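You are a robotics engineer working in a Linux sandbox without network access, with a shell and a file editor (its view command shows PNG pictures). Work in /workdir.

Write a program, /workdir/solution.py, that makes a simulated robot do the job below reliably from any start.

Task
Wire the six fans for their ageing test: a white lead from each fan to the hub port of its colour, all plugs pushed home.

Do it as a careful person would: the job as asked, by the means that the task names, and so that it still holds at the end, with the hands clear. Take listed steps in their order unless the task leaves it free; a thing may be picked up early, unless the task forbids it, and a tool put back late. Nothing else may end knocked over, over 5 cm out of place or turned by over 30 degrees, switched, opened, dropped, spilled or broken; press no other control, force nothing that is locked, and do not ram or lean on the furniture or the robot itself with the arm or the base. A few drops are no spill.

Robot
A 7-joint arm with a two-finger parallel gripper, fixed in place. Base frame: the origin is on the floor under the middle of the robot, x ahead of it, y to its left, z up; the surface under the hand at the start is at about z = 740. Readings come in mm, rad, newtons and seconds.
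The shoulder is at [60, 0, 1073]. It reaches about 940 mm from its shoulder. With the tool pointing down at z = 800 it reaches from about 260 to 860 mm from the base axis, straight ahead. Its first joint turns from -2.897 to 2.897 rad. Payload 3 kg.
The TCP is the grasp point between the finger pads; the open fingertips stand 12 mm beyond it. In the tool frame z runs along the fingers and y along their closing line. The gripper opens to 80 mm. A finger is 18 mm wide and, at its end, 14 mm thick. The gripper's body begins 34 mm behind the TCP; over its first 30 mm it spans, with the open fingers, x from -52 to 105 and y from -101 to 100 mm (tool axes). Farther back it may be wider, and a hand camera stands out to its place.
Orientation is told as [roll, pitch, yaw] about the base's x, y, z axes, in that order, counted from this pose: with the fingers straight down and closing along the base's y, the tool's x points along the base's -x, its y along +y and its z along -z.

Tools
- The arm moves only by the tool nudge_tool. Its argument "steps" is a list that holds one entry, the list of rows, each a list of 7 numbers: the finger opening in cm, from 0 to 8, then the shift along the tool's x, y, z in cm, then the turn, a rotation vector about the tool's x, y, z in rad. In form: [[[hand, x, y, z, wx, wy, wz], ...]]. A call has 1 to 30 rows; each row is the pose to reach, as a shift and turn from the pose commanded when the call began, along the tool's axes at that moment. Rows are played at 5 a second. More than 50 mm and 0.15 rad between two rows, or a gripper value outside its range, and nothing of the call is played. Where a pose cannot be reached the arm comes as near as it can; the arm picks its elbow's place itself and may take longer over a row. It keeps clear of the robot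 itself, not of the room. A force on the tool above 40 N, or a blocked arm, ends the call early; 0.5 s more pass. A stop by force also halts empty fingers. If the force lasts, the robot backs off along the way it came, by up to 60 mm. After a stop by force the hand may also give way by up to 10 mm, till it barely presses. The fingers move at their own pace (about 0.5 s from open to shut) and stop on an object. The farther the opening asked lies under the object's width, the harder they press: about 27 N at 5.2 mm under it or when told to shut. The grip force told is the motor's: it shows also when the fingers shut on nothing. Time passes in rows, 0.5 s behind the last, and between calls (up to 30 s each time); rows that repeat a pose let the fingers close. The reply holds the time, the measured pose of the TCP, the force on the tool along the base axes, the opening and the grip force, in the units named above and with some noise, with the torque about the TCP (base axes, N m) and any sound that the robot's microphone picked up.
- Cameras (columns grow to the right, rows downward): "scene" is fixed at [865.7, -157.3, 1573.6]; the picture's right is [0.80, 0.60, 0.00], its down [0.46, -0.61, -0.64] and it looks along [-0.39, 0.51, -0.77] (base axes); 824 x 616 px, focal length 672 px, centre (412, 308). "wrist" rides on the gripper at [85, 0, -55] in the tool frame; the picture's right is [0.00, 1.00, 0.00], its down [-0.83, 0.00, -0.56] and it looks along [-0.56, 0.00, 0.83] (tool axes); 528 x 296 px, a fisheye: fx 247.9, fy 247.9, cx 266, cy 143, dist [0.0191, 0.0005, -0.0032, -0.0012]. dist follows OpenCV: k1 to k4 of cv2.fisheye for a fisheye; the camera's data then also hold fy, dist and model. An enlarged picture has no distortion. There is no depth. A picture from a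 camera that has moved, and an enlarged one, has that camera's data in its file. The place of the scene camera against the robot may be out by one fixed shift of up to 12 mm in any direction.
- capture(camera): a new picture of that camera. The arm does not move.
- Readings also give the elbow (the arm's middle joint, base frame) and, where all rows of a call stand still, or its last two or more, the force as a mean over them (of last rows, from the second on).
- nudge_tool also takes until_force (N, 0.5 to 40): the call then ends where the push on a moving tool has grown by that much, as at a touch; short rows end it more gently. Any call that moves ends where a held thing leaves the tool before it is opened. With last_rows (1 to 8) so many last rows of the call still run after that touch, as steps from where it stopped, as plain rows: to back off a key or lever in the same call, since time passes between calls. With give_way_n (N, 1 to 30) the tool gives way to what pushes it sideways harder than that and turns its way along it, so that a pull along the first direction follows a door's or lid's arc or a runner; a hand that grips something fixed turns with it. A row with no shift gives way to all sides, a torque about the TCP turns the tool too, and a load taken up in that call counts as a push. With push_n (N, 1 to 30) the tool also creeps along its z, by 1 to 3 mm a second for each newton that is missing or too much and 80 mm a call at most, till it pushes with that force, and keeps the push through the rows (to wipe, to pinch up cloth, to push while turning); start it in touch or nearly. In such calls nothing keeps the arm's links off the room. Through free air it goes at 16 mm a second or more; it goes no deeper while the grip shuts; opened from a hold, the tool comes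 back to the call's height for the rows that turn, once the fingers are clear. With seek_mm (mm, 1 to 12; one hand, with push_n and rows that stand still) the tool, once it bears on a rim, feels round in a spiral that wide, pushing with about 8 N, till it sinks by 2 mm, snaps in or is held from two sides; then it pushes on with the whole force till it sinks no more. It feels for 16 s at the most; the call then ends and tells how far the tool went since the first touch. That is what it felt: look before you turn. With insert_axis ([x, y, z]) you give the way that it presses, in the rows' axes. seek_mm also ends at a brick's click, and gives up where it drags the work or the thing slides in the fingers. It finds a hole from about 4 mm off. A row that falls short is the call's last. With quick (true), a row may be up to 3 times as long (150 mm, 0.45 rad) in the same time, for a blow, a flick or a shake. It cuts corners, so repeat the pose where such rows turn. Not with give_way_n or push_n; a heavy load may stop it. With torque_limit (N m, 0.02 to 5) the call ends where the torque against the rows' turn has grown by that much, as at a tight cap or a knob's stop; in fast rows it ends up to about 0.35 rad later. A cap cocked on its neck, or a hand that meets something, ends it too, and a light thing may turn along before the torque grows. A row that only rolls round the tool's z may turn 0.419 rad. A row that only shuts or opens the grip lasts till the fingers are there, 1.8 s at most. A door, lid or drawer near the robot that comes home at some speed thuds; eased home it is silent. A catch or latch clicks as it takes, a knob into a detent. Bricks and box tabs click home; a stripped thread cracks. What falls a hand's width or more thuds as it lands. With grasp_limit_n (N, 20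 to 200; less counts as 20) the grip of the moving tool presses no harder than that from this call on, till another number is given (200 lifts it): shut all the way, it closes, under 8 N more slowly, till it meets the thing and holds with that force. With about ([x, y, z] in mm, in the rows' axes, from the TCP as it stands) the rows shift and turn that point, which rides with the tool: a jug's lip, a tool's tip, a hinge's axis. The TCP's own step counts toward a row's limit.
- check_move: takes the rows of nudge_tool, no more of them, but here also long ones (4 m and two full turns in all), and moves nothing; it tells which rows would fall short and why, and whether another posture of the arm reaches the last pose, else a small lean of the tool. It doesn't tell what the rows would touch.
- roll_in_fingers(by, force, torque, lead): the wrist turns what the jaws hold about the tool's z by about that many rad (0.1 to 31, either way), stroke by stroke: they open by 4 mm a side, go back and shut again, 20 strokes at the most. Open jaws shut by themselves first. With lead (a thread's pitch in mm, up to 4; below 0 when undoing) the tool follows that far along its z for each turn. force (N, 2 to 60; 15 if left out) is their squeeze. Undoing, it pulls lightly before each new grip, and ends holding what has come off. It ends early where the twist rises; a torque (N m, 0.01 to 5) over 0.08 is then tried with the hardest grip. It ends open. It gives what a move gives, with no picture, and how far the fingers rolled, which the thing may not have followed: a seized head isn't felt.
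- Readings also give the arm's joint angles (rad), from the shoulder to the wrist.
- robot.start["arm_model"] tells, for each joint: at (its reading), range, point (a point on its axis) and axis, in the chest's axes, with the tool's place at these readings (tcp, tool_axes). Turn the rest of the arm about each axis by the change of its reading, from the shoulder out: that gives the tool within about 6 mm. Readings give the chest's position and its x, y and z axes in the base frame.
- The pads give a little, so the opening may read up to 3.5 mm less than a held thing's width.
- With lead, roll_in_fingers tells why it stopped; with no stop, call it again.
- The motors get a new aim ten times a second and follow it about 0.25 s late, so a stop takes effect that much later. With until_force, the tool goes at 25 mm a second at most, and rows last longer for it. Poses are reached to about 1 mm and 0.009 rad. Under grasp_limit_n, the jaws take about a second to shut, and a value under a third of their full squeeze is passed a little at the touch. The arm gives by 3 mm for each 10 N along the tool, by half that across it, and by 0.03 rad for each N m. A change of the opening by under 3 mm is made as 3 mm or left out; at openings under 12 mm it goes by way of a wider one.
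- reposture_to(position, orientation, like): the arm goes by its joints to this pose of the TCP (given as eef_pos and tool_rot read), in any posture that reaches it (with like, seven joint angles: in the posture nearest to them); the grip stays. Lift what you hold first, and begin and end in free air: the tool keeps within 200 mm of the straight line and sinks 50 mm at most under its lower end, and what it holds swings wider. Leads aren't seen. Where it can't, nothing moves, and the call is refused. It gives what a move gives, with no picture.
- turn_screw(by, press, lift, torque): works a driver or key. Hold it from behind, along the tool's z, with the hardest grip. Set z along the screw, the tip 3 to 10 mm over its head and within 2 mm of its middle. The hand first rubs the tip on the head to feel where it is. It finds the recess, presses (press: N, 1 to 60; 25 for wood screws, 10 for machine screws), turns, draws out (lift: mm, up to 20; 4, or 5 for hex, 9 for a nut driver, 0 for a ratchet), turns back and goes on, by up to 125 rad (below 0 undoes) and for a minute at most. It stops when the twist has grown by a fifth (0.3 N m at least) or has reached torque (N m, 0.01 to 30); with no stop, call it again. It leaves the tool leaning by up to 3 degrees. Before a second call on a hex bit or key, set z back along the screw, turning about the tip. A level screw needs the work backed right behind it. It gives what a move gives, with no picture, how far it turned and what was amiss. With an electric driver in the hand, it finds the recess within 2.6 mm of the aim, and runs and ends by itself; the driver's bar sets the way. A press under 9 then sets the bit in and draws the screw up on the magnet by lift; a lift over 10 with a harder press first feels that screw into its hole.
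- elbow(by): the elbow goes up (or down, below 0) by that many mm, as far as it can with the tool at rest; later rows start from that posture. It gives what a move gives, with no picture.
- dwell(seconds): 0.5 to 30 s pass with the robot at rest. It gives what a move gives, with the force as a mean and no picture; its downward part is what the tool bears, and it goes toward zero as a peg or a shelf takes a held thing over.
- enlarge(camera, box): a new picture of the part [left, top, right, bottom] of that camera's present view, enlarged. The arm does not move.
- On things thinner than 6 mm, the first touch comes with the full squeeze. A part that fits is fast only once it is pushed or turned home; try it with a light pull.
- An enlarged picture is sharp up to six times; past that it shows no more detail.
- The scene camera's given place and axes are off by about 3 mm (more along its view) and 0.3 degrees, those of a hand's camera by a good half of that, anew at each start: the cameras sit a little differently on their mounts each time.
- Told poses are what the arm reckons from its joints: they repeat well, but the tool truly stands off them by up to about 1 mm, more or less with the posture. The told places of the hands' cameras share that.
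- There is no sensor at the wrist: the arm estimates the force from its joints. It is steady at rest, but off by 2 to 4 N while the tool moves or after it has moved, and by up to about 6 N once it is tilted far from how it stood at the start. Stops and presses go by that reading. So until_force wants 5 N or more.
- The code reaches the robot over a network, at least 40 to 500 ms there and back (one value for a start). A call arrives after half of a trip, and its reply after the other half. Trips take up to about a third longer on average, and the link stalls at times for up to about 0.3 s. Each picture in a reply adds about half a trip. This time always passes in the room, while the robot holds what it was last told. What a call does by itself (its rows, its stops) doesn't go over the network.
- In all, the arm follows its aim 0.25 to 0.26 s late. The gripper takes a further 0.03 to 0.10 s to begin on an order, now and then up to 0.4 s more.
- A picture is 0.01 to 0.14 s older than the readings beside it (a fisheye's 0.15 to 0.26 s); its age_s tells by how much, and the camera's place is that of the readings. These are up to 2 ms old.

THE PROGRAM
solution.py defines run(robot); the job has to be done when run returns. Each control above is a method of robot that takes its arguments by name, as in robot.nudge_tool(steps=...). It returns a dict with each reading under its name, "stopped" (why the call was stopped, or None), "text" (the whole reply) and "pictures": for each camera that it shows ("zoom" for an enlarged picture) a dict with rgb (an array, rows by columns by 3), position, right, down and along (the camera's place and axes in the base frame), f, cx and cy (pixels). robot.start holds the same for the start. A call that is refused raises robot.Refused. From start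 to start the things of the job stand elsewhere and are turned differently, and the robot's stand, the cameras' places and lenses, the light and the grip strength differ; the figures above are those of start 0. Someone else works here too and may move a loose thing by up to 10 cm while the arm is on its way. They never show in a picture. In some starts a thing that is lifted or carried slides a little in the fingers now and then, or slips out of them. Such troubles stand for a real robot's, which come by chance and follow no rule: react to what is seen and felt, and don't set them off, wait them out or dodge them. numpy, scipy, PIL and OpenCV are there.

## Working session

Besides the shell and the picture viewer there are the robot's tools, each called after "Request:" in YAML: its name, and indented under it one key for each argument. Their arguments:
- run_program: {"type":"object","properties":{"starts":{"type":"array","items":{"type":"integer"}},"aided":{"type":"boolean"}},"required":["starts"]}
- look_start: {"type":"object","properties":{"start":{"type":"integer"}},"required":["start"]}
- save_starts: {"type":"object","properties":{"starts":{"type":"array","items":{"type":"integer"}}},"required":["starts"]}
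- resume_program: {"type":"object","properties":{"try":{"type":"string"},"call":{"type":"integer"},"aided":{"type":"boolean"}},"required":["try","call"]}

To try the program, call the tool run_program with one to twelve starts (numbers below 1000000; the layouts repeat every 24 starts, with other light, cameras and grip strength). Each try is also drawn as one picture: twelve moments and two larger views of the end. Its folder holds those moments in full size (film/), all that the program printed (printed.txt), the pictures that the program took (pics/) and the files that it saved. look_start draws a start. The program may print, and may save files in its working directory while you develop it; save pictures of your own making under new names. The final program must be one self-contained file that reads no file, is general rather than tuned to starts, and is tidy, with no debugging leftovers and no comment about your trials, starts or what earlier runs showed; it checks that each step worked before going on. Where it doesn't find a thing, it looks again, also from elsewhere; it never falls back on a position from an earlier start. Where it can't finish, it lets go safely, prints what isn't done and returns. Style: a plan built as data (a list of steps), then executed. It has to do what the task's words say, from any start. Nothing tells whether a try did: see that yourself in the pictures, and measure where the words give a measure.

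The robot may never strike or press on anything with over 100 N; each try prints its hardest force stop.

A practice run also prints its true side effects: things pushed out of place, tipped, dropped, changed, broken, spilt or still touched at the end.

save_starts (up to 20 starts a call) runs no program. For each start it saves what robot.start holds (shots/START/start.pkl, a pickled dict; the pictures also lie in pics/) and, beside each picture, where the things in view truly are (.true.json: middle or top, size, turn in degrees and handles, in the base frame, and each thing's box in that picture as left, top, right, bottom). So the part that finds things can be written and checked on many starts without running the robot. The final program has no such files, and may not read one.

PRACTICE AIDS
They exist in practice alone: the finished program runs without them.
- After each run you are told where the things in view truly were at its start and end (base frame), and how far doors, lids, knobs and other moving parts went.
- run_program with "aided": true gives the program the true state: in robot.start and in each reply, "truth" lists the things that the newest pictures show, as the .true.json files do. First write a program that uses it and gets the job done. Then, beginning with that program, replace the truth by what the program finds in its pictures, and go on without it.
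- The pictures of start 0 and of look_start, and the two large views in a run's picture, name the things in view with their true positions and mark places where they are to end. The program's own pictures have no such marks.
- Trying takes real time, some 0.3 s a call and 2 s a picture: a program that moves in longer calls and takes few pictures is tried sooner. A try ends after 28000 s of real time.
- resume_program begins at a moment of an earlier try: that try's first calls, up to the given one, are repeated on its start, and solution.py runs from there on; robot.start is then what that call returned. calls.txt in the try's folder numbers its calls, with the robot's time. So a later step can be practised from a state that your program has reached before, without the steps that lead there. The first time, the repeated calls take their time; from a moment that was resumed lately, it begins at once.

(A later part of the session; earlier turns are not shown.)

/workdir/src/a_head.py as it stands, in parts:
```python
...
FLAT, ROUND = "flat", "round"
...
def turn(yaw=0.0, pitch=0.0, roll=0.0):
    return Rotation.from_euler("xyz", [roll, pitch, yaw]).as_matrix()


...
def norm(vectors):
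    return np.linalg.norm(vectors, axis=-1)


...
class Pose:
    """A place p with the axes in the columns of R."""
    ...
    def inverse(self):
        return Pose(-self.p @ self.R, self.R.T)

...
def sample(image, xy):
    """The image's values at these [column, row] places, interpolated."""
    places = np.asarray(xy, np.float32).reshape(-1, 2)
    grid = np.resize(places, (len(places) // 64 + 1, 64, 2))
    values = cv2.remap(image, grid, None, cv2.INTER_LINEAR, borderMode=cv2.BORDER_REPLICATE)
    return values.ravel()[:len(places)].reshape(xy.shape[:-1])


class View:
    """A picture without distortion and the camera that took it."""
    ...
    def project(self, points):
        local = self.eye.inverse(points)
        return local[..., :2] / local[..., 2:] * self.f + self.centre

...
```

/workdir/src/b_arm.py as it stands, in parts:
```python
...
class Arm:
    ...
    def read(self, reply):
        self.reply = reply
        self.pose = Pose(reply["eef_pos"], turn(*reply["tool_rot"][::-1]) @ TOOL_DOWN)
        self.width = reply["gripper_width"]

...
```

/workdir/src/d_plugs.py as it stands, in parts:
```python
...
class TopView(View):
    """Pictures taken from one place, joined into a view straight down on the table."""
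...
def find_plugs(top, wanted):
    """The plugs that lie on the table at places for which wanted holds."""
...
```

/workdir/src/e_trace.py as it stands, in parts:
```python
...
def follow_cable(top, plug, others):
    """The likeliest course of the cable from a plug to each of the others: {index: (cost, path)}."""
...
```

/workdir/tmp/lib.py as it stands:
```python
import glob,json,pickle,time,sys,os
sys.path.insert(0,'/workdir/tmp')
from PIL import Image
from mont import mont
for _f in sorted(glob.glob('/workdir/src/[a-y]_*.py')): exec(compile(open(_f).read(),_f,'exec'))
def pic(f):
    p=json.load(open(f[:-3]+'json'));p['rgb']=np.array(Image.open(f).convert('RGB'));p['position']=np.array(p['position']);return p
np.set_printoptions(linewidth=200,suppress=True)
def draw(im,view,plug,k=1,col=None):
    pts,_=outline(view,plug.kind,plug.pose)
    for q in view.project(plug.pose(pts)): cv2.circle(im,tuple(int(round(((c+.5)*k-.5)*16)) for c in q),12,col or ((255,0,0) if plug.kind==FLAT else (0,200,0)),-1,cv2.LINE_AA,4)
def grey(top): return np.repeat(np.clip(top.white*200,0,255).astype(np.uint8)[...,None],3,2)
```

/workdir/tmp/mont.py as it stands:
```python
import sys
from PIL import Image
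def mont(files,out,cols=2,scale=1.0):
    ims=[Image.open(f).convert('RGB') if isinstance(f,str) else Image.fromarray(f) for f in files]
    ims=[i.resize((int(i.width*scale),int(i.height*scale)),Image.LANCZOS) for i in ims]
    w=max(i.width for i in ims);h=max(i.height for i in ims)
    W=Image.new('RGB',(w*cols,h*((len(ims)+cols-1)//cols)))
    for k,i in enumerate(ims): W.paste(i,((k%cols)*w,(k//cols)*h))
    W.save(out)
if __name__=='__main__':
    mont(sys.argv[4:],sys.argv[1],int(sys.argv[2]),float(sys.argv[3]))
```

View /workdir/tmp/a.png

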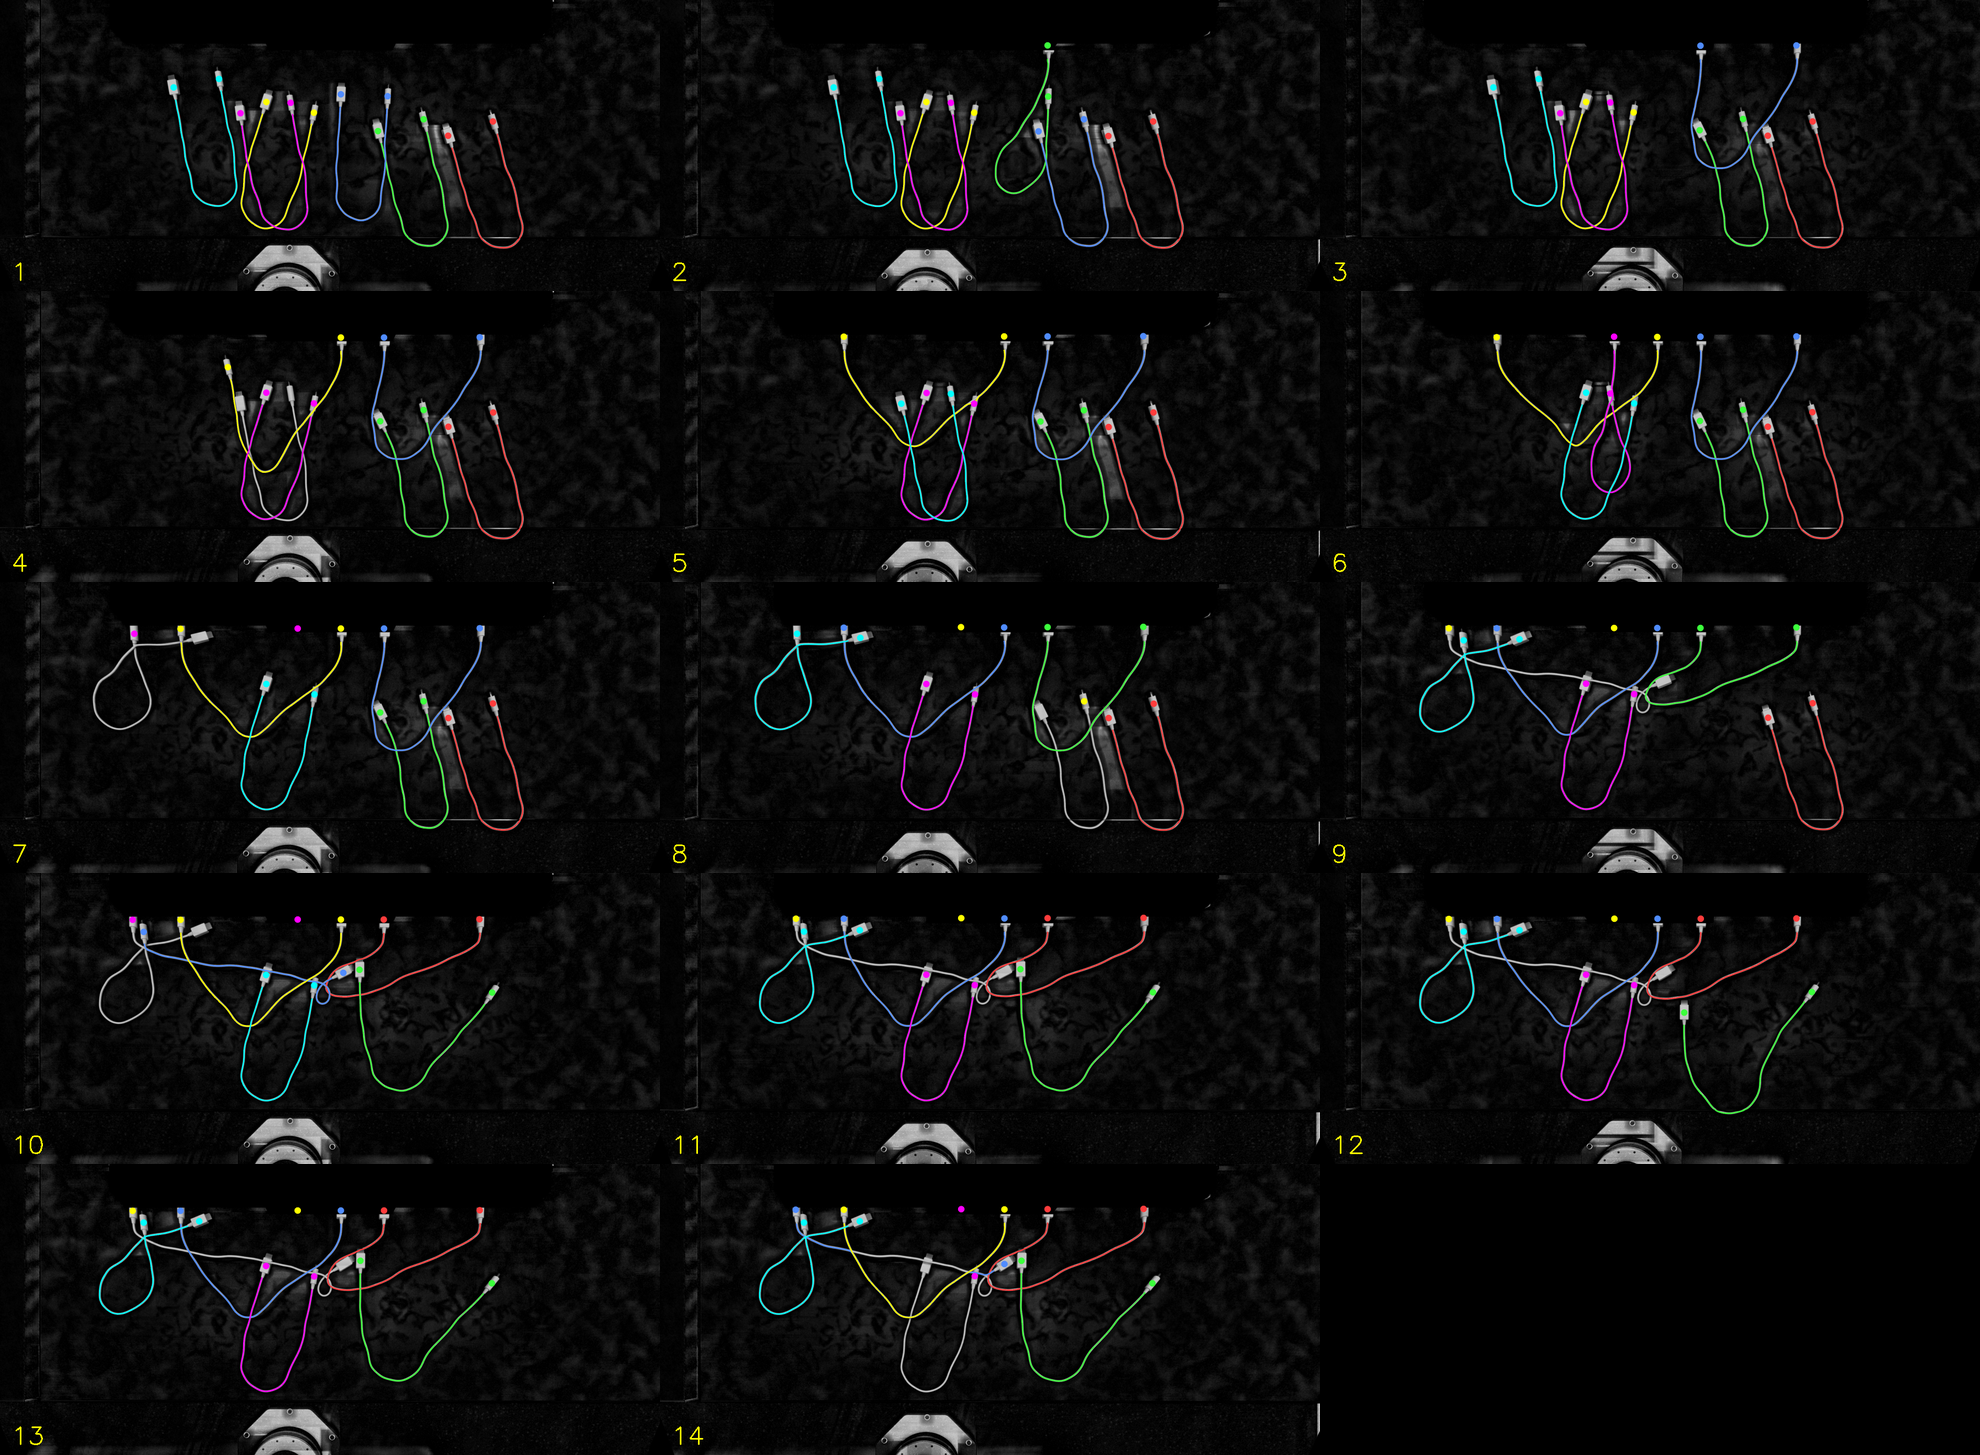

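```bash
cd /workdir && cat >> tmp/lib.py <<'EOF'
def load(run):
    E=pickle.load(open(glob.glob(f'/workdir/runs/{run}/data.pkl')[0],'rb'));return E,Pose(*[e for e in E if e['ev']=='rig'][0]['pose'])
def ev_view(e): return View(dict(e,rgb=cv2.imdecode(e['png'],1)))
def label(im,t,y=25,s=.8): cv2.putText(im,str(t),(5,y),0,s,(255,255,0),2);return im
EOF
for s in 0 4 5 20; do echo == $s; grep -B2 "TROUBLE" runs/009_start$s/log.txt | grep -v "^--" | cut -c11-215 | sed 's/stopped in row//; s/the force on the tool changed by as much as was aske/TOUCH/; s/the tool went since the first touch/went/' | head -$((s==0?3:24)); done
cat > tmp/t7.py <<'EOF'
exec(open('/workdir/tmp/lib.py').read())
ims=[]
for s in (4,5,20):
    E,rig=load(f'009_start{s}')
    for e in E:
        if e.get('ctx')=='push_home': ims.append(label(ev_view(e).rgb[::-1,::-1].copy(),f"{s} c{e['call']}",40,1.4))
mont(ims,'tmp/a.png',8,.46)
EOF
python tmp/t7.py
```

```text
== 0
    c132 until_force tcp [-209.5  -50.3   22.1] [-0.3 -5.7 -6.3] miss [0.7 0.1 1.5] F [-1.8  0.1  3.6] w 27.9 0.2 
    c133 until_force tcp [-208.9  -51.2   22.5] [-0.2 -5.9 -6.4] miss [ 1.2 -0.7  5.9] F [0.  0.1 1.4] w 27.6 0.0  3: TOUCH
 TROUBLE shut_on the fingers came down on something
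== 4
    c112 until_force plug [-19.9 170.   41.1] [ 0.   0.3 -0.1] miss [-6.5  0.3 -0.9] F [-1.  -0.7 -1.2] w 9.3 31.3  8: TOUCH
    c113 push_n,seek plug [-17.5 171.   40. ] [ 2.8 -0.1 -0.6] miss [ 2.4  0.6 -1.1] F [-3.9 -5.5  3.7] w 9.6 31.3 went: [1.3, 1.9, -0.8]
 TROUBLE push_home the plug did not snap in
    c190 until_force plug [-22.3 329.9  42.3] [ 0.1 -0.1  0.3] miss [-8.9 -0.2  0.3] F [-0.6 -0.3 -1.1] w 9.9 31.8  7: TOUCH
    c191 push_n,seek plug [-16.7 329.5  43.3] [0.6 0.1 0.4] miss [ 5.7 -0.4  1. ] F [-13.9   1.3   2.5] w 9.9 31.3 went: [2.7, 2.2, 1.1]
 TROUBLE push_home the plug did not snap in
    c242 until_force plug [-20.6 -17.5  41.1] [ 0.2 -0.1  0.2] miss [-7.7  0.5 -0.9] F [-1.8  4.3 -1.4] w 15.4 31.2  7: TOUCH
    c243 push_n,seek plug [-17.2 -16.   42.7] [ 0.5  1.3 -3.4] miss [3.7 1.7 1.7] F [-11.   -2.1   8.4] w 15.4 30.8 went: [-0.4, 1.9, 0.5]
 TROUBLE push_home the plug did not snap in
 survey 10 [6, 6] sure [9, 3, 5, 58, 56, 3] len [468, 480, 0, 456, 456, 336]
 take flat green [  0.1 -18.   42. ]
 TROUBLE take the plug is not where it was
   grip [-156.1 -267.    13.6] [-0.  -5.7  2. ] open 28.0 stretch 501
    c328 until_force tcp [-155.1 -266.9   21.4] [-0.4 -6.   2. ] miss [1.  0.1 3.7] F [-2.2  0.9  0.5] w 27.5 0.3  4: TOUCH
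 TROUBLE shut_on the fingers came down on something
   grip [-156.3 -266.8   13.6] [ 0.  -5.7  2. ] open 28.0 stretch 501
    c344 until_force tcp [-157.4 -267.2   23.6] [ 0.  -5.6  2. ] miss [-1.1 -0.4  5.9] F [-0.9  0.4  0.2] w 27.5 0.1  4: TOUCH
 TROUBLE shut_on the fingers came down on something
    c414  tcp [-220.1   65.7   12.2] [  0.    0.  -59.8] miss [ 0.1 -0.1  0.2] F [-0.3 -0.3  1.3] w 1.9 31.3 
    c415  plug [-302.2  127.4    7.9] [  0.1   0.  -59.9] miss [ 0.1 -0.3  0.2] F [ 0.6 -0.6 -0.5] w 1.9 30.9 
 TROUBLE take the plug first had to be drawn clear
    c466 until_force plug [-19.6 249.9  42.5] [-0.2 -0.1  0. ] miss [-6.3  0.2  0.5] F [-3.3  0.3  1.3] w 9.9 30.9  8: TOUCH
    c467 push_n,seek plug [-17.  250.   43.5] [-0.6  3.4 -0.4] miss [3.1 0.1 1. ] F [-2.2  0.8  0.5] w 9.9 30.8 went: [1.4, 1.6, 1.1] |  10: it sank and bears a
 TROUBLE push_home the plug did not snap in
== 5
    c164 until_force plug [-20.7 330.2  40.9] [0.1 0.1 0.2] miss [-7.1  0.2 -1.1] F [-2.7 -0.  -0.2] w 10.1 28.5  8: TOUCH
    c165 push_n,seek plug [-21.8 323.   45.3] [-1.   1.3 -0.9] miss [-0.9 -6.9  4.5] F [-1.   0.4  3. ] w 0.0 21.9 went: [4.1, -5.5, 4.6] |  10: the force on th
 TROUBLE push_home the plug did not snap in
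 survey 7 [6, 6] sure [45, 62, 40, 40, 57, 45] len [488, 476, 0, 456, 456, 456]
 take round purple [ -0.5 329.9  42. ]
 TROUBLE take the plug is not where it was
    c228 until_force plug [-17.7 -53.9  42.1] [-0.2 -0.  -0.1] miss [-4.6  0.2  0.1] F [-2.  -0.6 -0.4] w 15.1 29.0  8: TOUCH
    c229 push_n,seek plug [-16.3 -53.7  41.3] [ 0.3 -0.2 -0.4] miss [ 1.4  0.1 -0.8] F [-3.2 -2.6  1.1] w 15.1 29.1 went: [1.0, 1.2, -0.7]
 TROUBLE push_home the plug did not snap in
    c248 until_force tcp [-92.3 -51.6  21.2] [-0.  -5.8  1.6] miss [-0.  -0.4  0.5] F [ 0.4 -1.7  4.2] w 28.1 0.1 
    c249 until_force tcp [-92.4 -51.   21. ] [ 0.5 -5.7  1.7] miss [-0.2  0.2  4.3] F [0.3 0.6 3.7] w 28.3 0.0  3: TOUCH
 TROUBLE shut_on the fingers came down on something
    c267  tcp [-148.6  -56.8   11.9] [ 0.   0.1 -0.3] miss [-0.  -0.1 -0.1] F [0.6 0.7 2. ] w 2.0 29.0 
    c268  plug [-224.2  -64.6    7.9] [ 0.   0.1 -0.4] miss [ 0.  -0.3  0.2] F [0.5 1.6 1. ] w 2.0 28.9 
 TROUBLE take the plug first had to be drawn clear
    c293 until_force plug [-19.7 -53.8  41.9] [ 0.2 -0.1  0. ] miss [-6.6  0.2 -0.1] F [0.2 0.8 1.4] w 15.1 28.9  8: TOUCH
    c294 push_n,seek plug [-16.7 -53.4  44.8] [ 0.8  2.1 -0.7] miss [3.3 0.4 3.1] F [-1.3  0.6  0.5] w 15.1 29.3 went: [1.4, 2.3, 3.0] |  10: it sank and bears 
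 TROUBLE push_home the plug did not snap in
    c313 until_force tcp [-92.6 -52.9  21.2] [ 0.  -5.7 -1. ] miss [-0.   0.4  0.5] F [0.6 1.  2.7] w 28.3 0.2 
    c314 until_force tcp [-92.9 -53.2  21. ] [ 0.3 -5.6 -1. ] miss [-0.3  0.1  4.3] F [0.2 0.1 1.8] w 28.1 0.1  3: TOUCH
 TROUBLE shut_on the fingers came down on something
    c332  tcp [-153.3  -56.5   11.5] [ 0.1  0.  -0.9] miss [-0.  -0.2 -0.4] F [-0.7  0.6  1.5] w 2.0 29.2 
    c333  plug [-233.2  -59.6    7.7] [ 0.1  0.  -0.9] miss [ 0.3  0.6 -0. ] F [0.8 0.1 0.7] w 2.0 28.9 
 TROUBLE take the plug first had to be drawn clear
== 20
    c86 until_force plug [-19.1 -17.6  41.8] [ 0.2 -0.1  0.1] miss [-6.1  0.3 -0.2] F [-1.3 -1.   0.4] w 14.6 41.1  7: TOUCH
    c87 push_n,seek plug [-16.  -18.9  48.7] [1.3 1.1 2.7] miss [ 3.4 -1.8  7. ] F [-8.6 10.6 -0.9] w 14.6 40.6 went: [3.3, -1.6, 6.7]
 TROUBLE push_home the plug did not snap in
    c212  tcp [-194.    84.9   12. ] [-0.1  0.1 30.3] miss [-0.3  0.1  0. ] F [ 0.1 -1.2  0.6] w 1.6 41.0 
    c213  plug [-291.4   35.     7.8] [-0.1  0.1 30.3] miss [0.4 0.1 0. ] F [0.3 0.1 0. ] w 1.6 40.7 
 TROUBLE take the plug first had to be drawn clear
    c286  tcp [-234.7   63.5   12.4] [-0.1  0.1 40.2] miss [0.2 0.1 0.3] F [ 0.5 -0.4  0.8] w 1.4 41.1 
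    c287  plug [-288.    24.8    8.6] [-0.1  0.1 40.2] miss [-0.5  0.7  0.8] F [ 0.1 -0.8 -0.2] w 1.4 40.2 
 TROUBLE take the plug first had to be drawn clear
```

View /workdir/tmp/a.png

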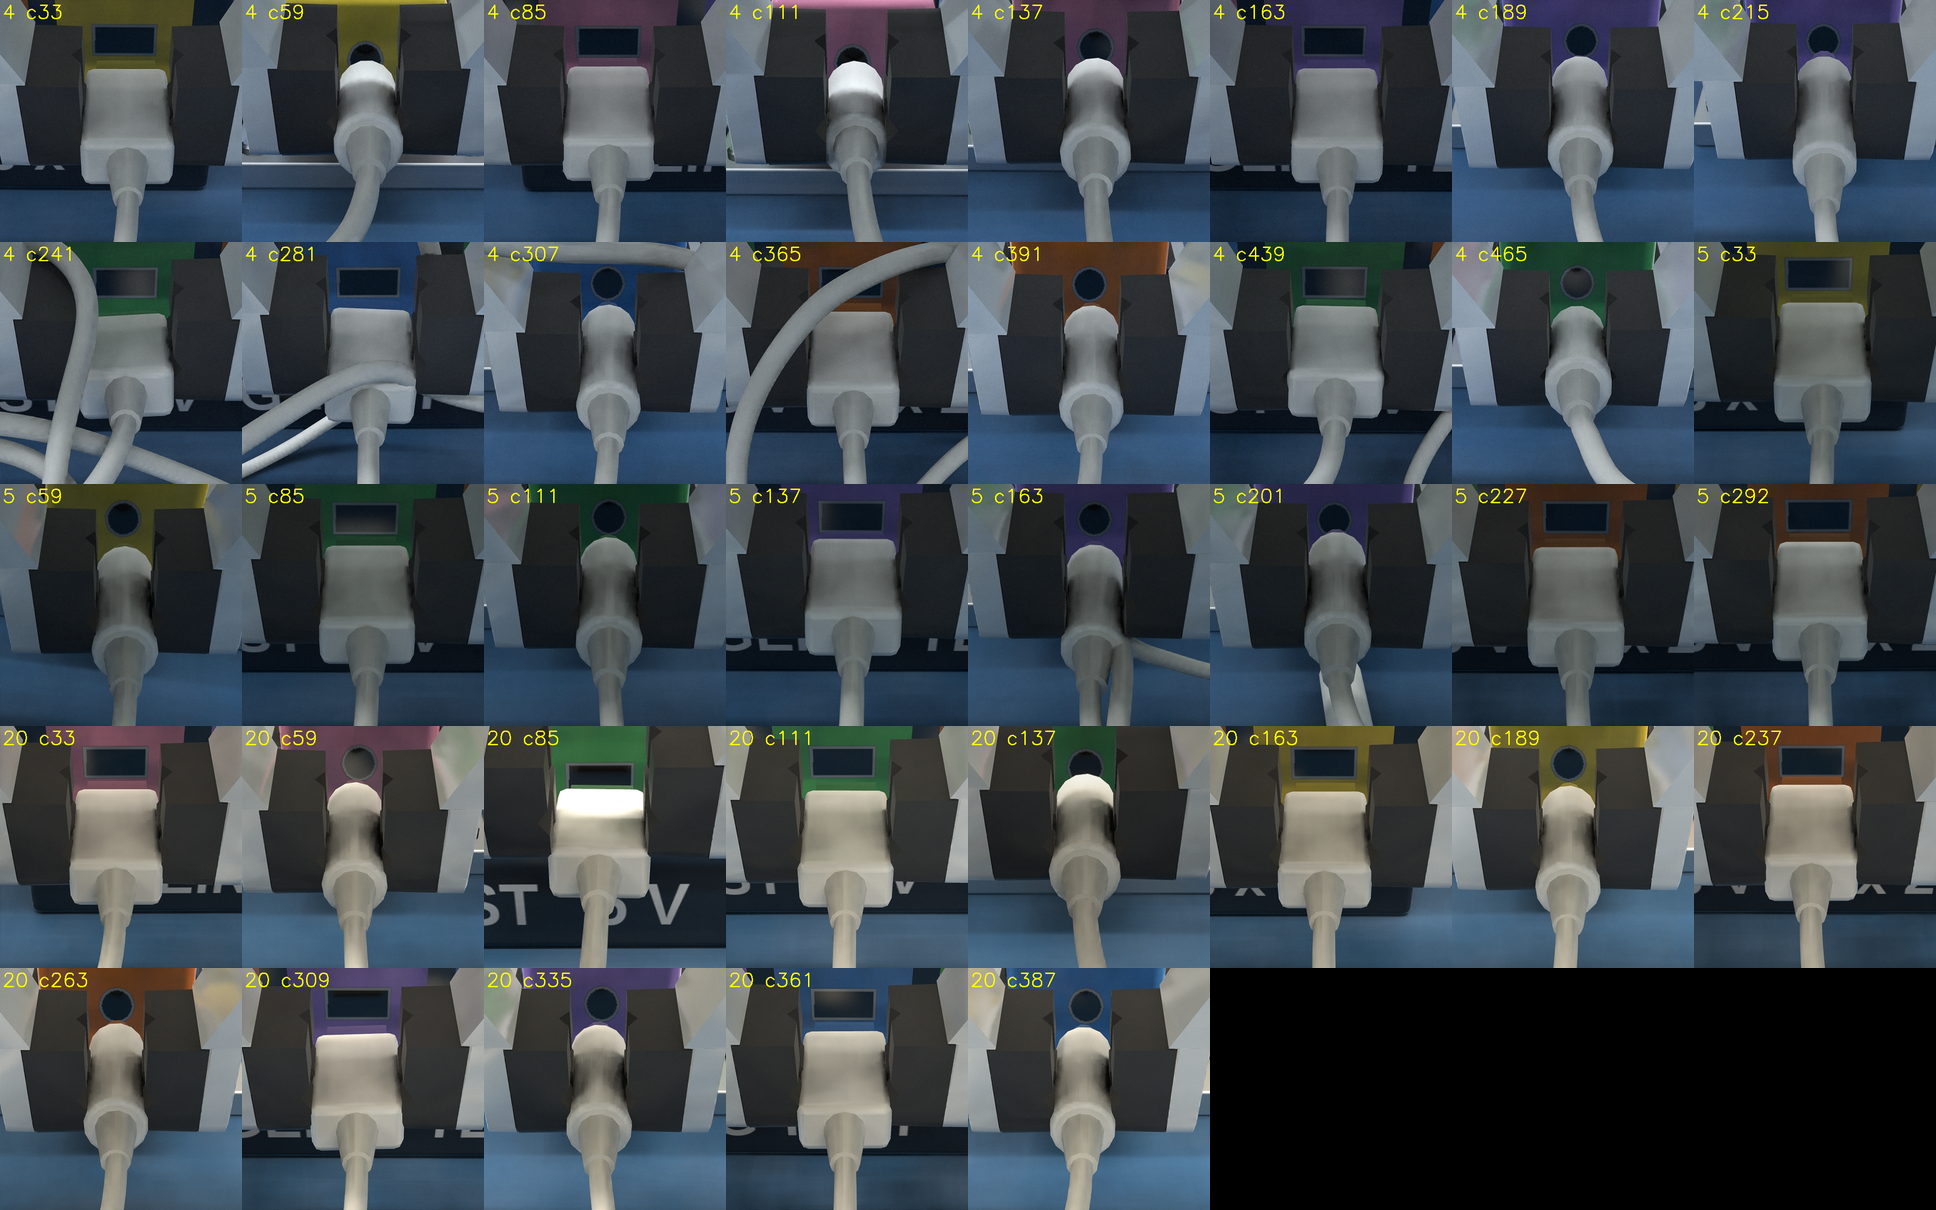

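```bash
cd /workdir && cat > tmp/sv.py <<'EOF'
import sys,glob,cv2,numpy as np
sys.path.insert(0,'/workdir/tmp')
from mont import mont
run=sys.argv[1];sel=[int(a) for a in sys.argv[2:]]
fs=sorted(glob.glob(f'/workdir/runs/{run}/survey*.png'))
if sel: fs=[fs[k-1] for k in sel]
ims=[]
for f in fs:
    im=cv2.imread(f)[40:500,80:1150,::-1].copy();cv2.putText(im,f[-6:-4],(10,440),0,1.5,(255,255,0),2);ims.append(im)
mont(ims,'/workdir/tmp/a.png',*((4,.45) if len(ims)>9 else (3,.58) if len(ims)>4 else (2,.75)))
EOF
python tmp/sv.py 009_start4; cp tmp/a.png tmp/b.png; python tmp/sv.py 009_start20; grep "survey\|take " runs/009_start4/log.txt | cut -c1-100 | awk '{printf "%s ", $0; if ($3=="take") print ""}' | sed 's/\[6, 6\]//' | cut -c1-140
```

```text
  29    20 survey 1  sure [70, 72, 35, 112, 70, 35] len [460, 456, 460, 456, 460, 460]   29    20 take flat yellow [  0. -90.  42.] 
  72    56 survey 2  sure [45, 133, 98, 45, 99, 97] len [476, 456, 460, 460, 460, 460]   72    56 take round yellow [   0.4 -249.7   42. ] 
 165    98 survey 3  sure [83, 85, 83, 87, 87, 123] len [472, 460, 460, 460, 456, 456]  165    98 take flat pink [ 0. 90. 42.] 
 284   135 survey 4  sure [90, 49, 81, 85, 49, 118] len [472, 468, 456, 456, 460, 456]  284   135 take round pink [ -0.4 169.8  42. ] 
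 495   185 survey 5  sure [76, 46, 76, 111, 46, 83] len [476, 472, 456, 456, 460, 460]  495   185 take round pink [ -0.4 169.8  42. ] 
 631   218 survey 6  sure [72, 32, 71, 79, 107, 32] len [480, 480, 456, 460, 456, 460]  631   218 take flat purple [-0.1 54.  42. ] 
 767   254 survey 7  sure [69, 30, 28, 73, 28, 104] len [468, 476, 468, 456, 460, 456]  767   254 take round purple [ -0.4 330.1  42. ] 
1037   307 survey 8  sure [68, 23, 23, 100, 71, 28] len [476, 480, 468, 456, 456, 460] 1037   307 take round purple [ -0.4 330.1  42. ] 
1248   344 survey 9  sure [73, 18, 18, 67, 103, 30] len [476, 480, 492, 456, 456, 460] 1248   344 take flat green [  0.1 -18.   42. ] 
1616   396 survey 10  sure [9, 3, 5, 58, 56, 3] len [468, 480, 0, 456, 456, 336] 1616   396 take flat green [  0.1 -18.   42. ] 
1661   406 TROUBLE take the plug is not where it was 1710   411 survey 11  sure [9, 0, 0, 57, 42, 9] len [460, 0, 0, 456, 456, 444] 1710   4
1888   445 survey 12  sure [5, 18, 9, 1, 57, 1] len [260, 0, 452, 468, 456, 348] 1888   445 take round blue [   0.5 -169.6   42. ] 
2017   479 survey 13  sure [8, 0, 0, 3, 57, 10] len [468, 0, 0, 484, 456, 464] 2017   479 take flat orange [ -0. -54.  42.] 
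2075   498 survey 14  sure [3, 0, 0, 9, 57, 1] len [472, 0, 0, 492, 456, 444] 2075   498 take flat orange [ -0. -54.  42.] 
2128   518 survey 15  sure [11, 0, 0, 11, 57, 28] len [472, 0, 0, 480, 456, 468] 2128   518 take flat orange [ -0. -54.  42.] 
2261   556 survey 16  sure [5, 0, 0, 5, 14, 45] len [472, 0, 0, 484, 468, 464] 2261   556 take round orange [   0.4 -329.7   42. ] 
2372   592 survey 17  sure [24, 0, 0, 39, 24, 55] len [480, 0, 0, 492, 492, 460] 2372   592 take flat green [  0.1 -18.   42. ] 
2429   611 TROUBLE take the plug first had to be drawn clear 2474   620 survey 18  sure [9, 0, 0, 9, 14, 43] len [476, 0, 0, 480, 488, 536] 
2581   655 survey 19  sure [17, 0, 0, 11, 17, 11] len [476, 0, 0, 484, 488, 464] 2581   655 take round green [ -0.4 249.7  42. ] 
```

View /workdir/tmp/b.png

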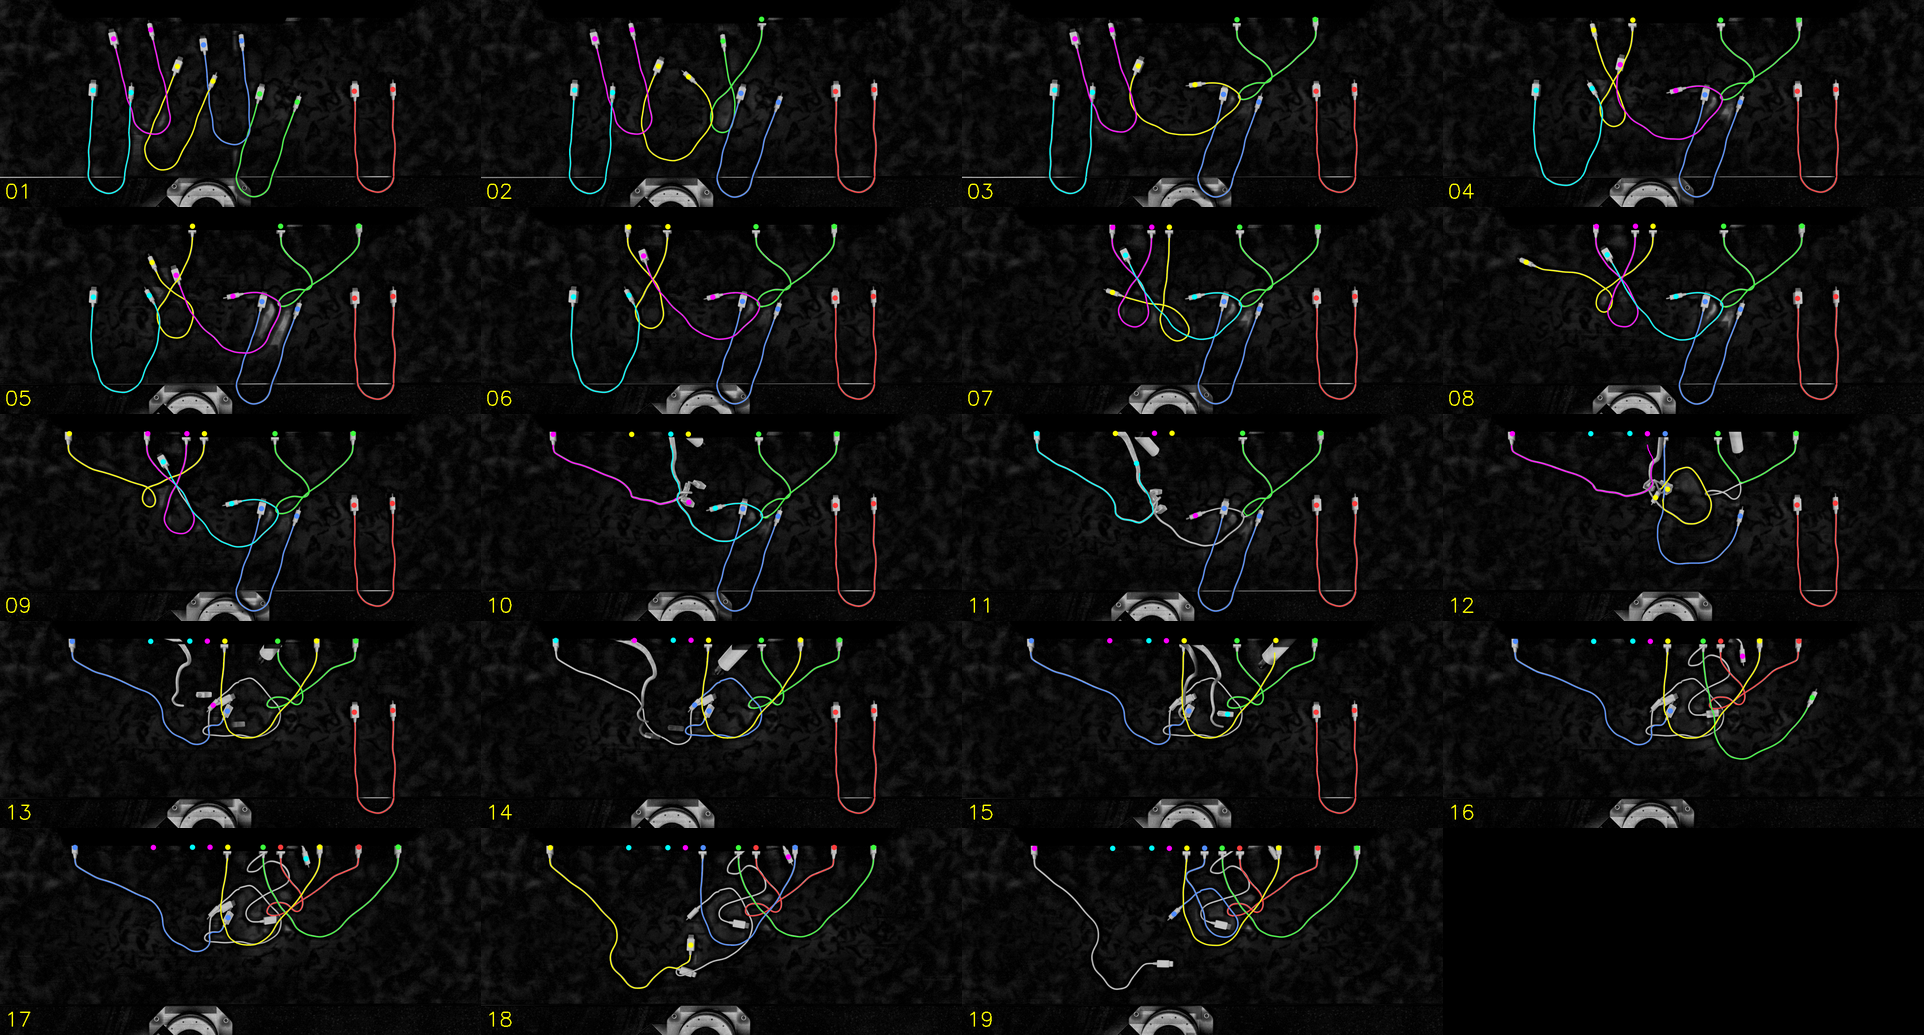

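View /workdir/tmp/a.png

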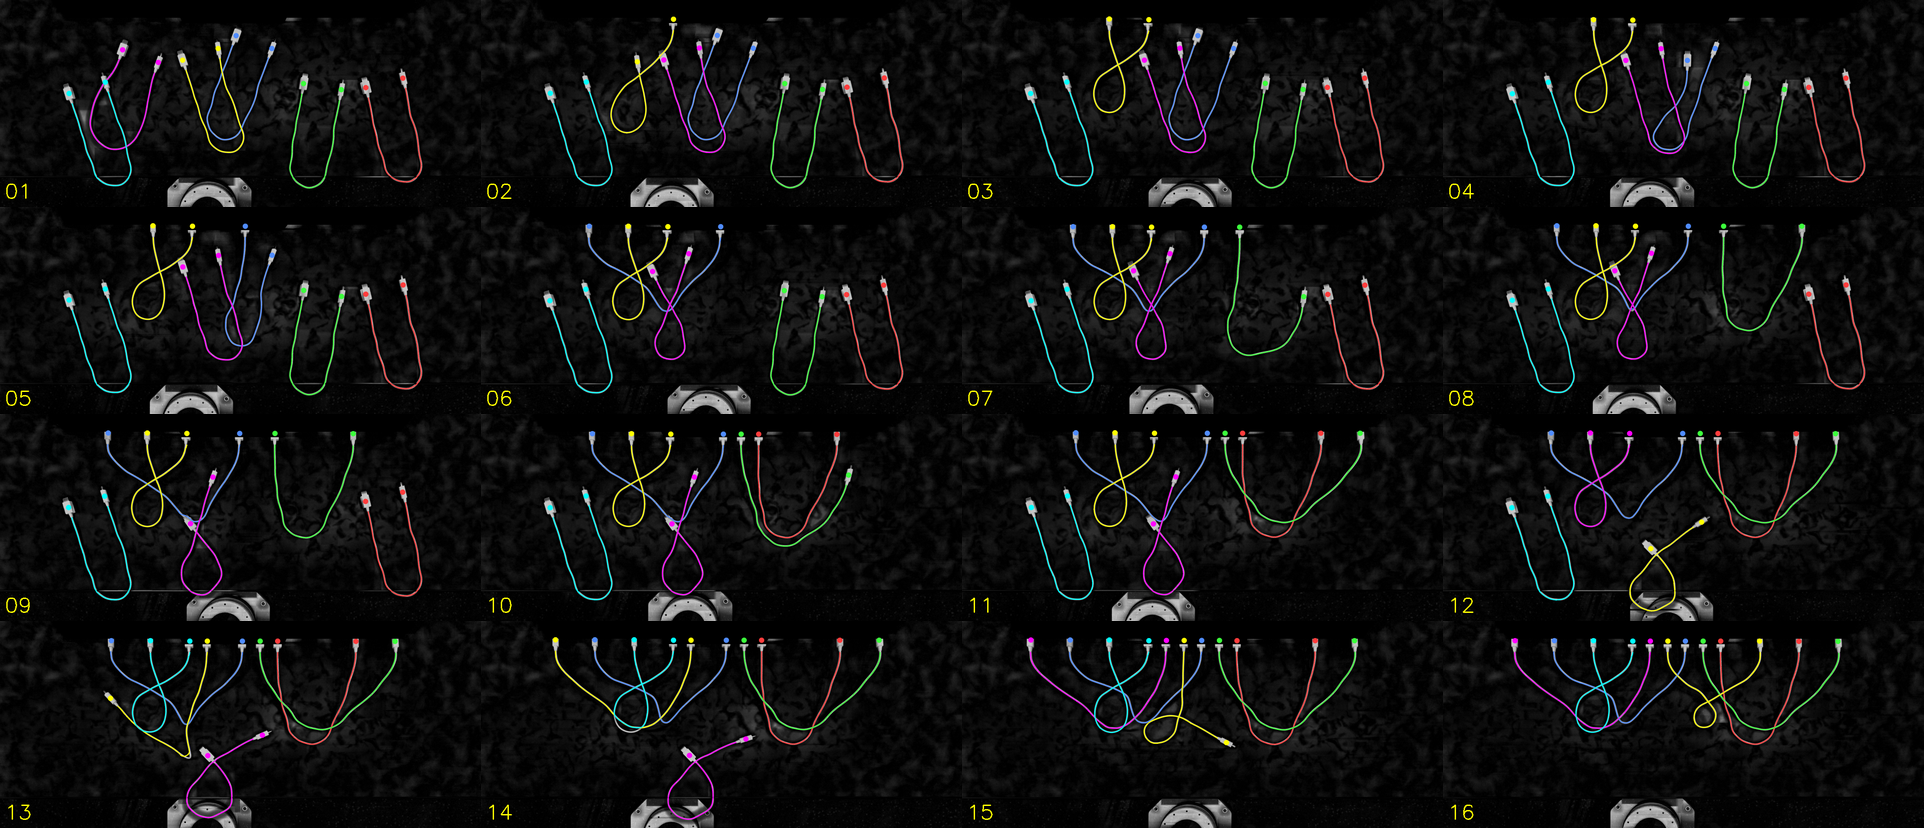

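```bash
cd /workdir && grep -h "pop\|thud" runs/009_start4/log.txt | cut -c1-200; grep -h " rig " runs/009_*/log.txt; cat > tmp/t8.py <<'EOF'
exec(open('/workdir/tmp/lib.py').read())
ims=[];out=[]
def dense(p,step=.5):
    s=np.r_[0,np.cumsum(norm(np.diff(p,axis=0)))];t=np.arange(0,s[-1],step);return np.column_stack([np.interp(t,s,c) for c in p.T])
for f in sorted(glob.glob('runs/008_*/data.pkl')):
    d=pickle.load(open(f,'rb'));rig=Pose(*d['pose']);rig=Pose(rig.p,turn(np.round(rig.yaw/(np.pi/4))*np.pi/4))
    top=TopView([View(p) for p in d['survey']],rig,(-430,-600),(80,600),.5)
    P=find_plugs(top,lambda p:rig.inverse(p)[0]>-340 and abs(rig.inverse(p)[1])<550)
    F=sorted([p for p in P if p.kind==FLAT][:6],key=lambda p:-rig.inverse(p.pose.p)[1]);R=[p for p in P if p.kind==ROUND][:6]
    C=np.full((len(F),len(R)),80.);paths={}
    for i,a in enumerate(F):
        for j,(c,pa) in follow_cable(top,a,R).items(): C[i,j]=min(c,80);paths[i,j]=pa
    L=[dense(top.project(np.vstack([F[i].pose([[13,0,0]]),paths[i,j],R[j].pose([[13,0,0]])]))*.5) for i,j in zip(*linear_sum_assignment(C))]
    for a,b in itertools.combinations(range(6),2):
        D=norm(L[a][:,None]-L[b]);lab,n=ndimage.label(D<5)
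        for k in range(1,n+1):
            ia,ib=np.nonzero(lab==k)
            if D[ia,ib].min()>2: continue
            m=D[ia,ib].argmin();X=L[a][ia[m]]*2
            pr=[sample(top.white,L[q][i.min():i.max()+1]*2) for q,i in ((a,ia),(b,ib))]
            dip=[1-p.min()/np.percentile(p,75) for p in pr]
            im=cv2.resize(cv2.getRectSubPix(np.clip((grey(top).astype(int)-60)*1.6,0,255).astype(np.uint8),(64,64),tuple(X)),None,fx=3,fy=3,interpolation=cv2.INTER_CUBIC)
            q,i=(a,ia) if dip[0]<dip[1] else (b,ib)
            for o in (-26,26): cv2.circle(im,tuple(((L[q][np.clip(i[m]+o,0,len(L[q])-1)]*2-X+32)*3).astype(int).tolist()),3,(255,0,0),-1)
            ims.append(label(im,f'{f[14:16]} {q}>{a+b-q} {min(dip):.2f} {max(dip):.2f}',15,.55))
mont(ims,'tmp/a.png',10,1)
EOF
python tmp/t8.py
```

```text
1581   395    c248  tcp [-153.8    0.4  420.6] [ 0.1 16.8  0.3] miss [ 1.1  0.4 -1.9] F [-0.5 -0.6 -2.2] w 23.0 0.0 heard: pop, pop, pop
  12    15 rig [637.6 454.3 741.5] 45.17 cam [ 0.5 -1.3 -1.2] shoulder [-729.4   89.3  331.5]
  13    15 rig [ 671.8 -130.3  741. ] 0.17 cam [ 0.8 -1.3 -0.1] shoulder [-611.4  132.1  332. ]
  14    16 rig [566.7 382.5 739.6] 44.9 cam [ 1.   1.3 -1.5] shoulder [-628.9   86.7  333.4]
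  13    14 rig [673.7 417.5 740.7] 44.8 cam [0.3 0.7 1.1] shoulder [-729.7  136.2  332.3]
```

View /workdir/tmp/a.png

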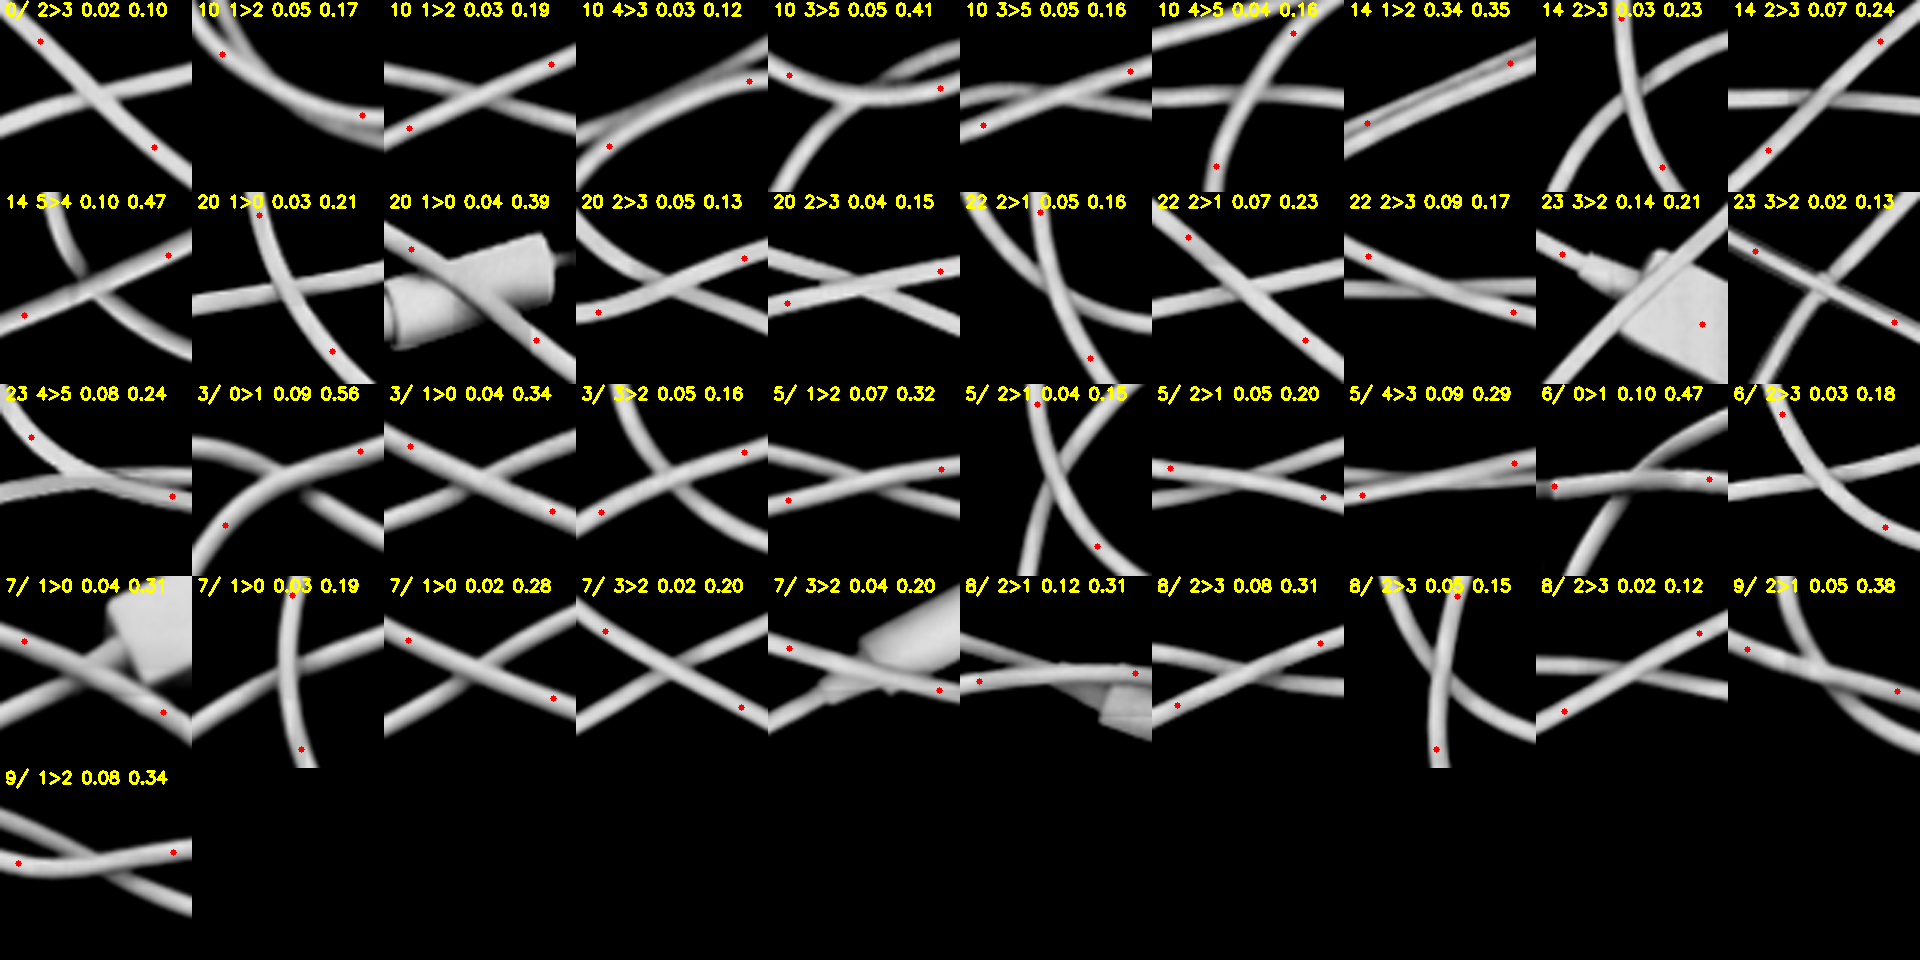

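```bash
cd /workdir && awk '$2>=344 && $2<=396' runs/009_start4/log.txt | cut -c6-170; ls runs/009_start4/film; cat > tmp/t9.py <<'EOF'
exec(open('/workdir/tmp/lib.py').read())
E,rig=load('009_start4');ims=[]
for e in E:
    if e.get('ctx') in('take','check_seat','push_home') and 230<e['call']<330: ims.append(label(ev_view(e).rgb[::-1,::-1].copy(),f"{e['ctx']} c{e['call']}",40,1.2))
mont(ims,'tmp/a.png',5,.7)
EOF
python tmp/t9.py
```

```text
  344 survey 9 [6, 6] sure [73, 18, 18, 67, 103, 30] len [476, 480, 492, 456, 456, 460]
  344 take flat green [  0.1 -18.   42. ]
  354   grip [-60.8 151.6  16.6] [ 0.  -5.7 21.3] open 31.2 stretch 479
  358    c236 until_force tcp [-60.5 151.5  20.3] [-0.  -5.8 21.5] miss [ 0.3 -0.1 -0.4] F [-1.1 -0.1  0.1] w 30.7 0.1 
  359    c237 until_force tcp [-60.4 151.4  16.8] [ 0.  -5.8 21.4] miss [ 0.4 -0.2  0.1] F [-1.6 -0.1  0.1] w 30.7 0.0 
  360    c238  tcp [-60.5 151.4  16.8] [ 0.  -5.8 21.4] miss [ 0.2 -0.2  0.1] F [-1.6 -0.2  0.2] w 15.4 31.5 
  360 carry
  364    c239  plug [-33.9 -17.7  41. ] [ 0.2 -0.1  0.2] miss [ 0.   0.3 -1. ] F [-1.4  4.3 -1. ] w 15.4 30.6 
  364 push_home
  365    c240  plug [-34.  -17.7  41.1] [ 0.2 -0.1  0.2] miss [-0.1  0.2 -0.7] F [-1.3  4.2 -0.9] w 15.4 31.2 
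  367    c242 until_force plug [-20.6 -17.5  41.1] [ 0.2 -0.1  0.2] miss [-7.7  0.5 -0.9] F [-1.8  4.3 -1.4] w 15.4 31.2 stopped in row 7: the force on the tool chan
  385    c243 push_n,seek plug [-17.2 -16.   42.7] [ 0.5  1.3 -3.4] miss [3.7 1.7 1.7] F [-11.   -2.1   8.4] w 15.4 30.8 the tool went since the first touch: [-0.4, 
  385 TROUBLE push_home the plug did not snap in
  385 let_go
  386    c244  plug [-87.4 -12.5  38.8] [-0.1  0.2 -2.8] miss [ 2.7  3.5 -3.9] F [ 0.7  2.7 -1.4] w 15.4 31.0 
  388    c245 until_force plug [-87.5 -13.3   5.4] [-0.1  0.1 -3.1] miss [ 2.5  2.7 -2.6] F [0.9 3.9 1.8] w 15.4 31.0 
  395    c248  tcp [-153.8    0.4  420.6] [ 0.1 16.8  0.3] miss [ 1.1  0.4 -1.9] F [-0.5 -0.6 -2.2] w 23.0 0.0 heard: pop, pop, pop
  396 survey 10 [6, 6] sure [9, 3, 5, 58, 56, 3] len [468, 480, 0, 456, 456, 336]
  396 take flat green [  0.1 -18.   42. ]
00_0s.png
01_29s.png
02_55s.png
03_90s.png
04_120s.png
05_154s.png
06_217s.png
07_278s.png
08_353s.png
09_454s.png
10_567s.png
11_699s.png
```

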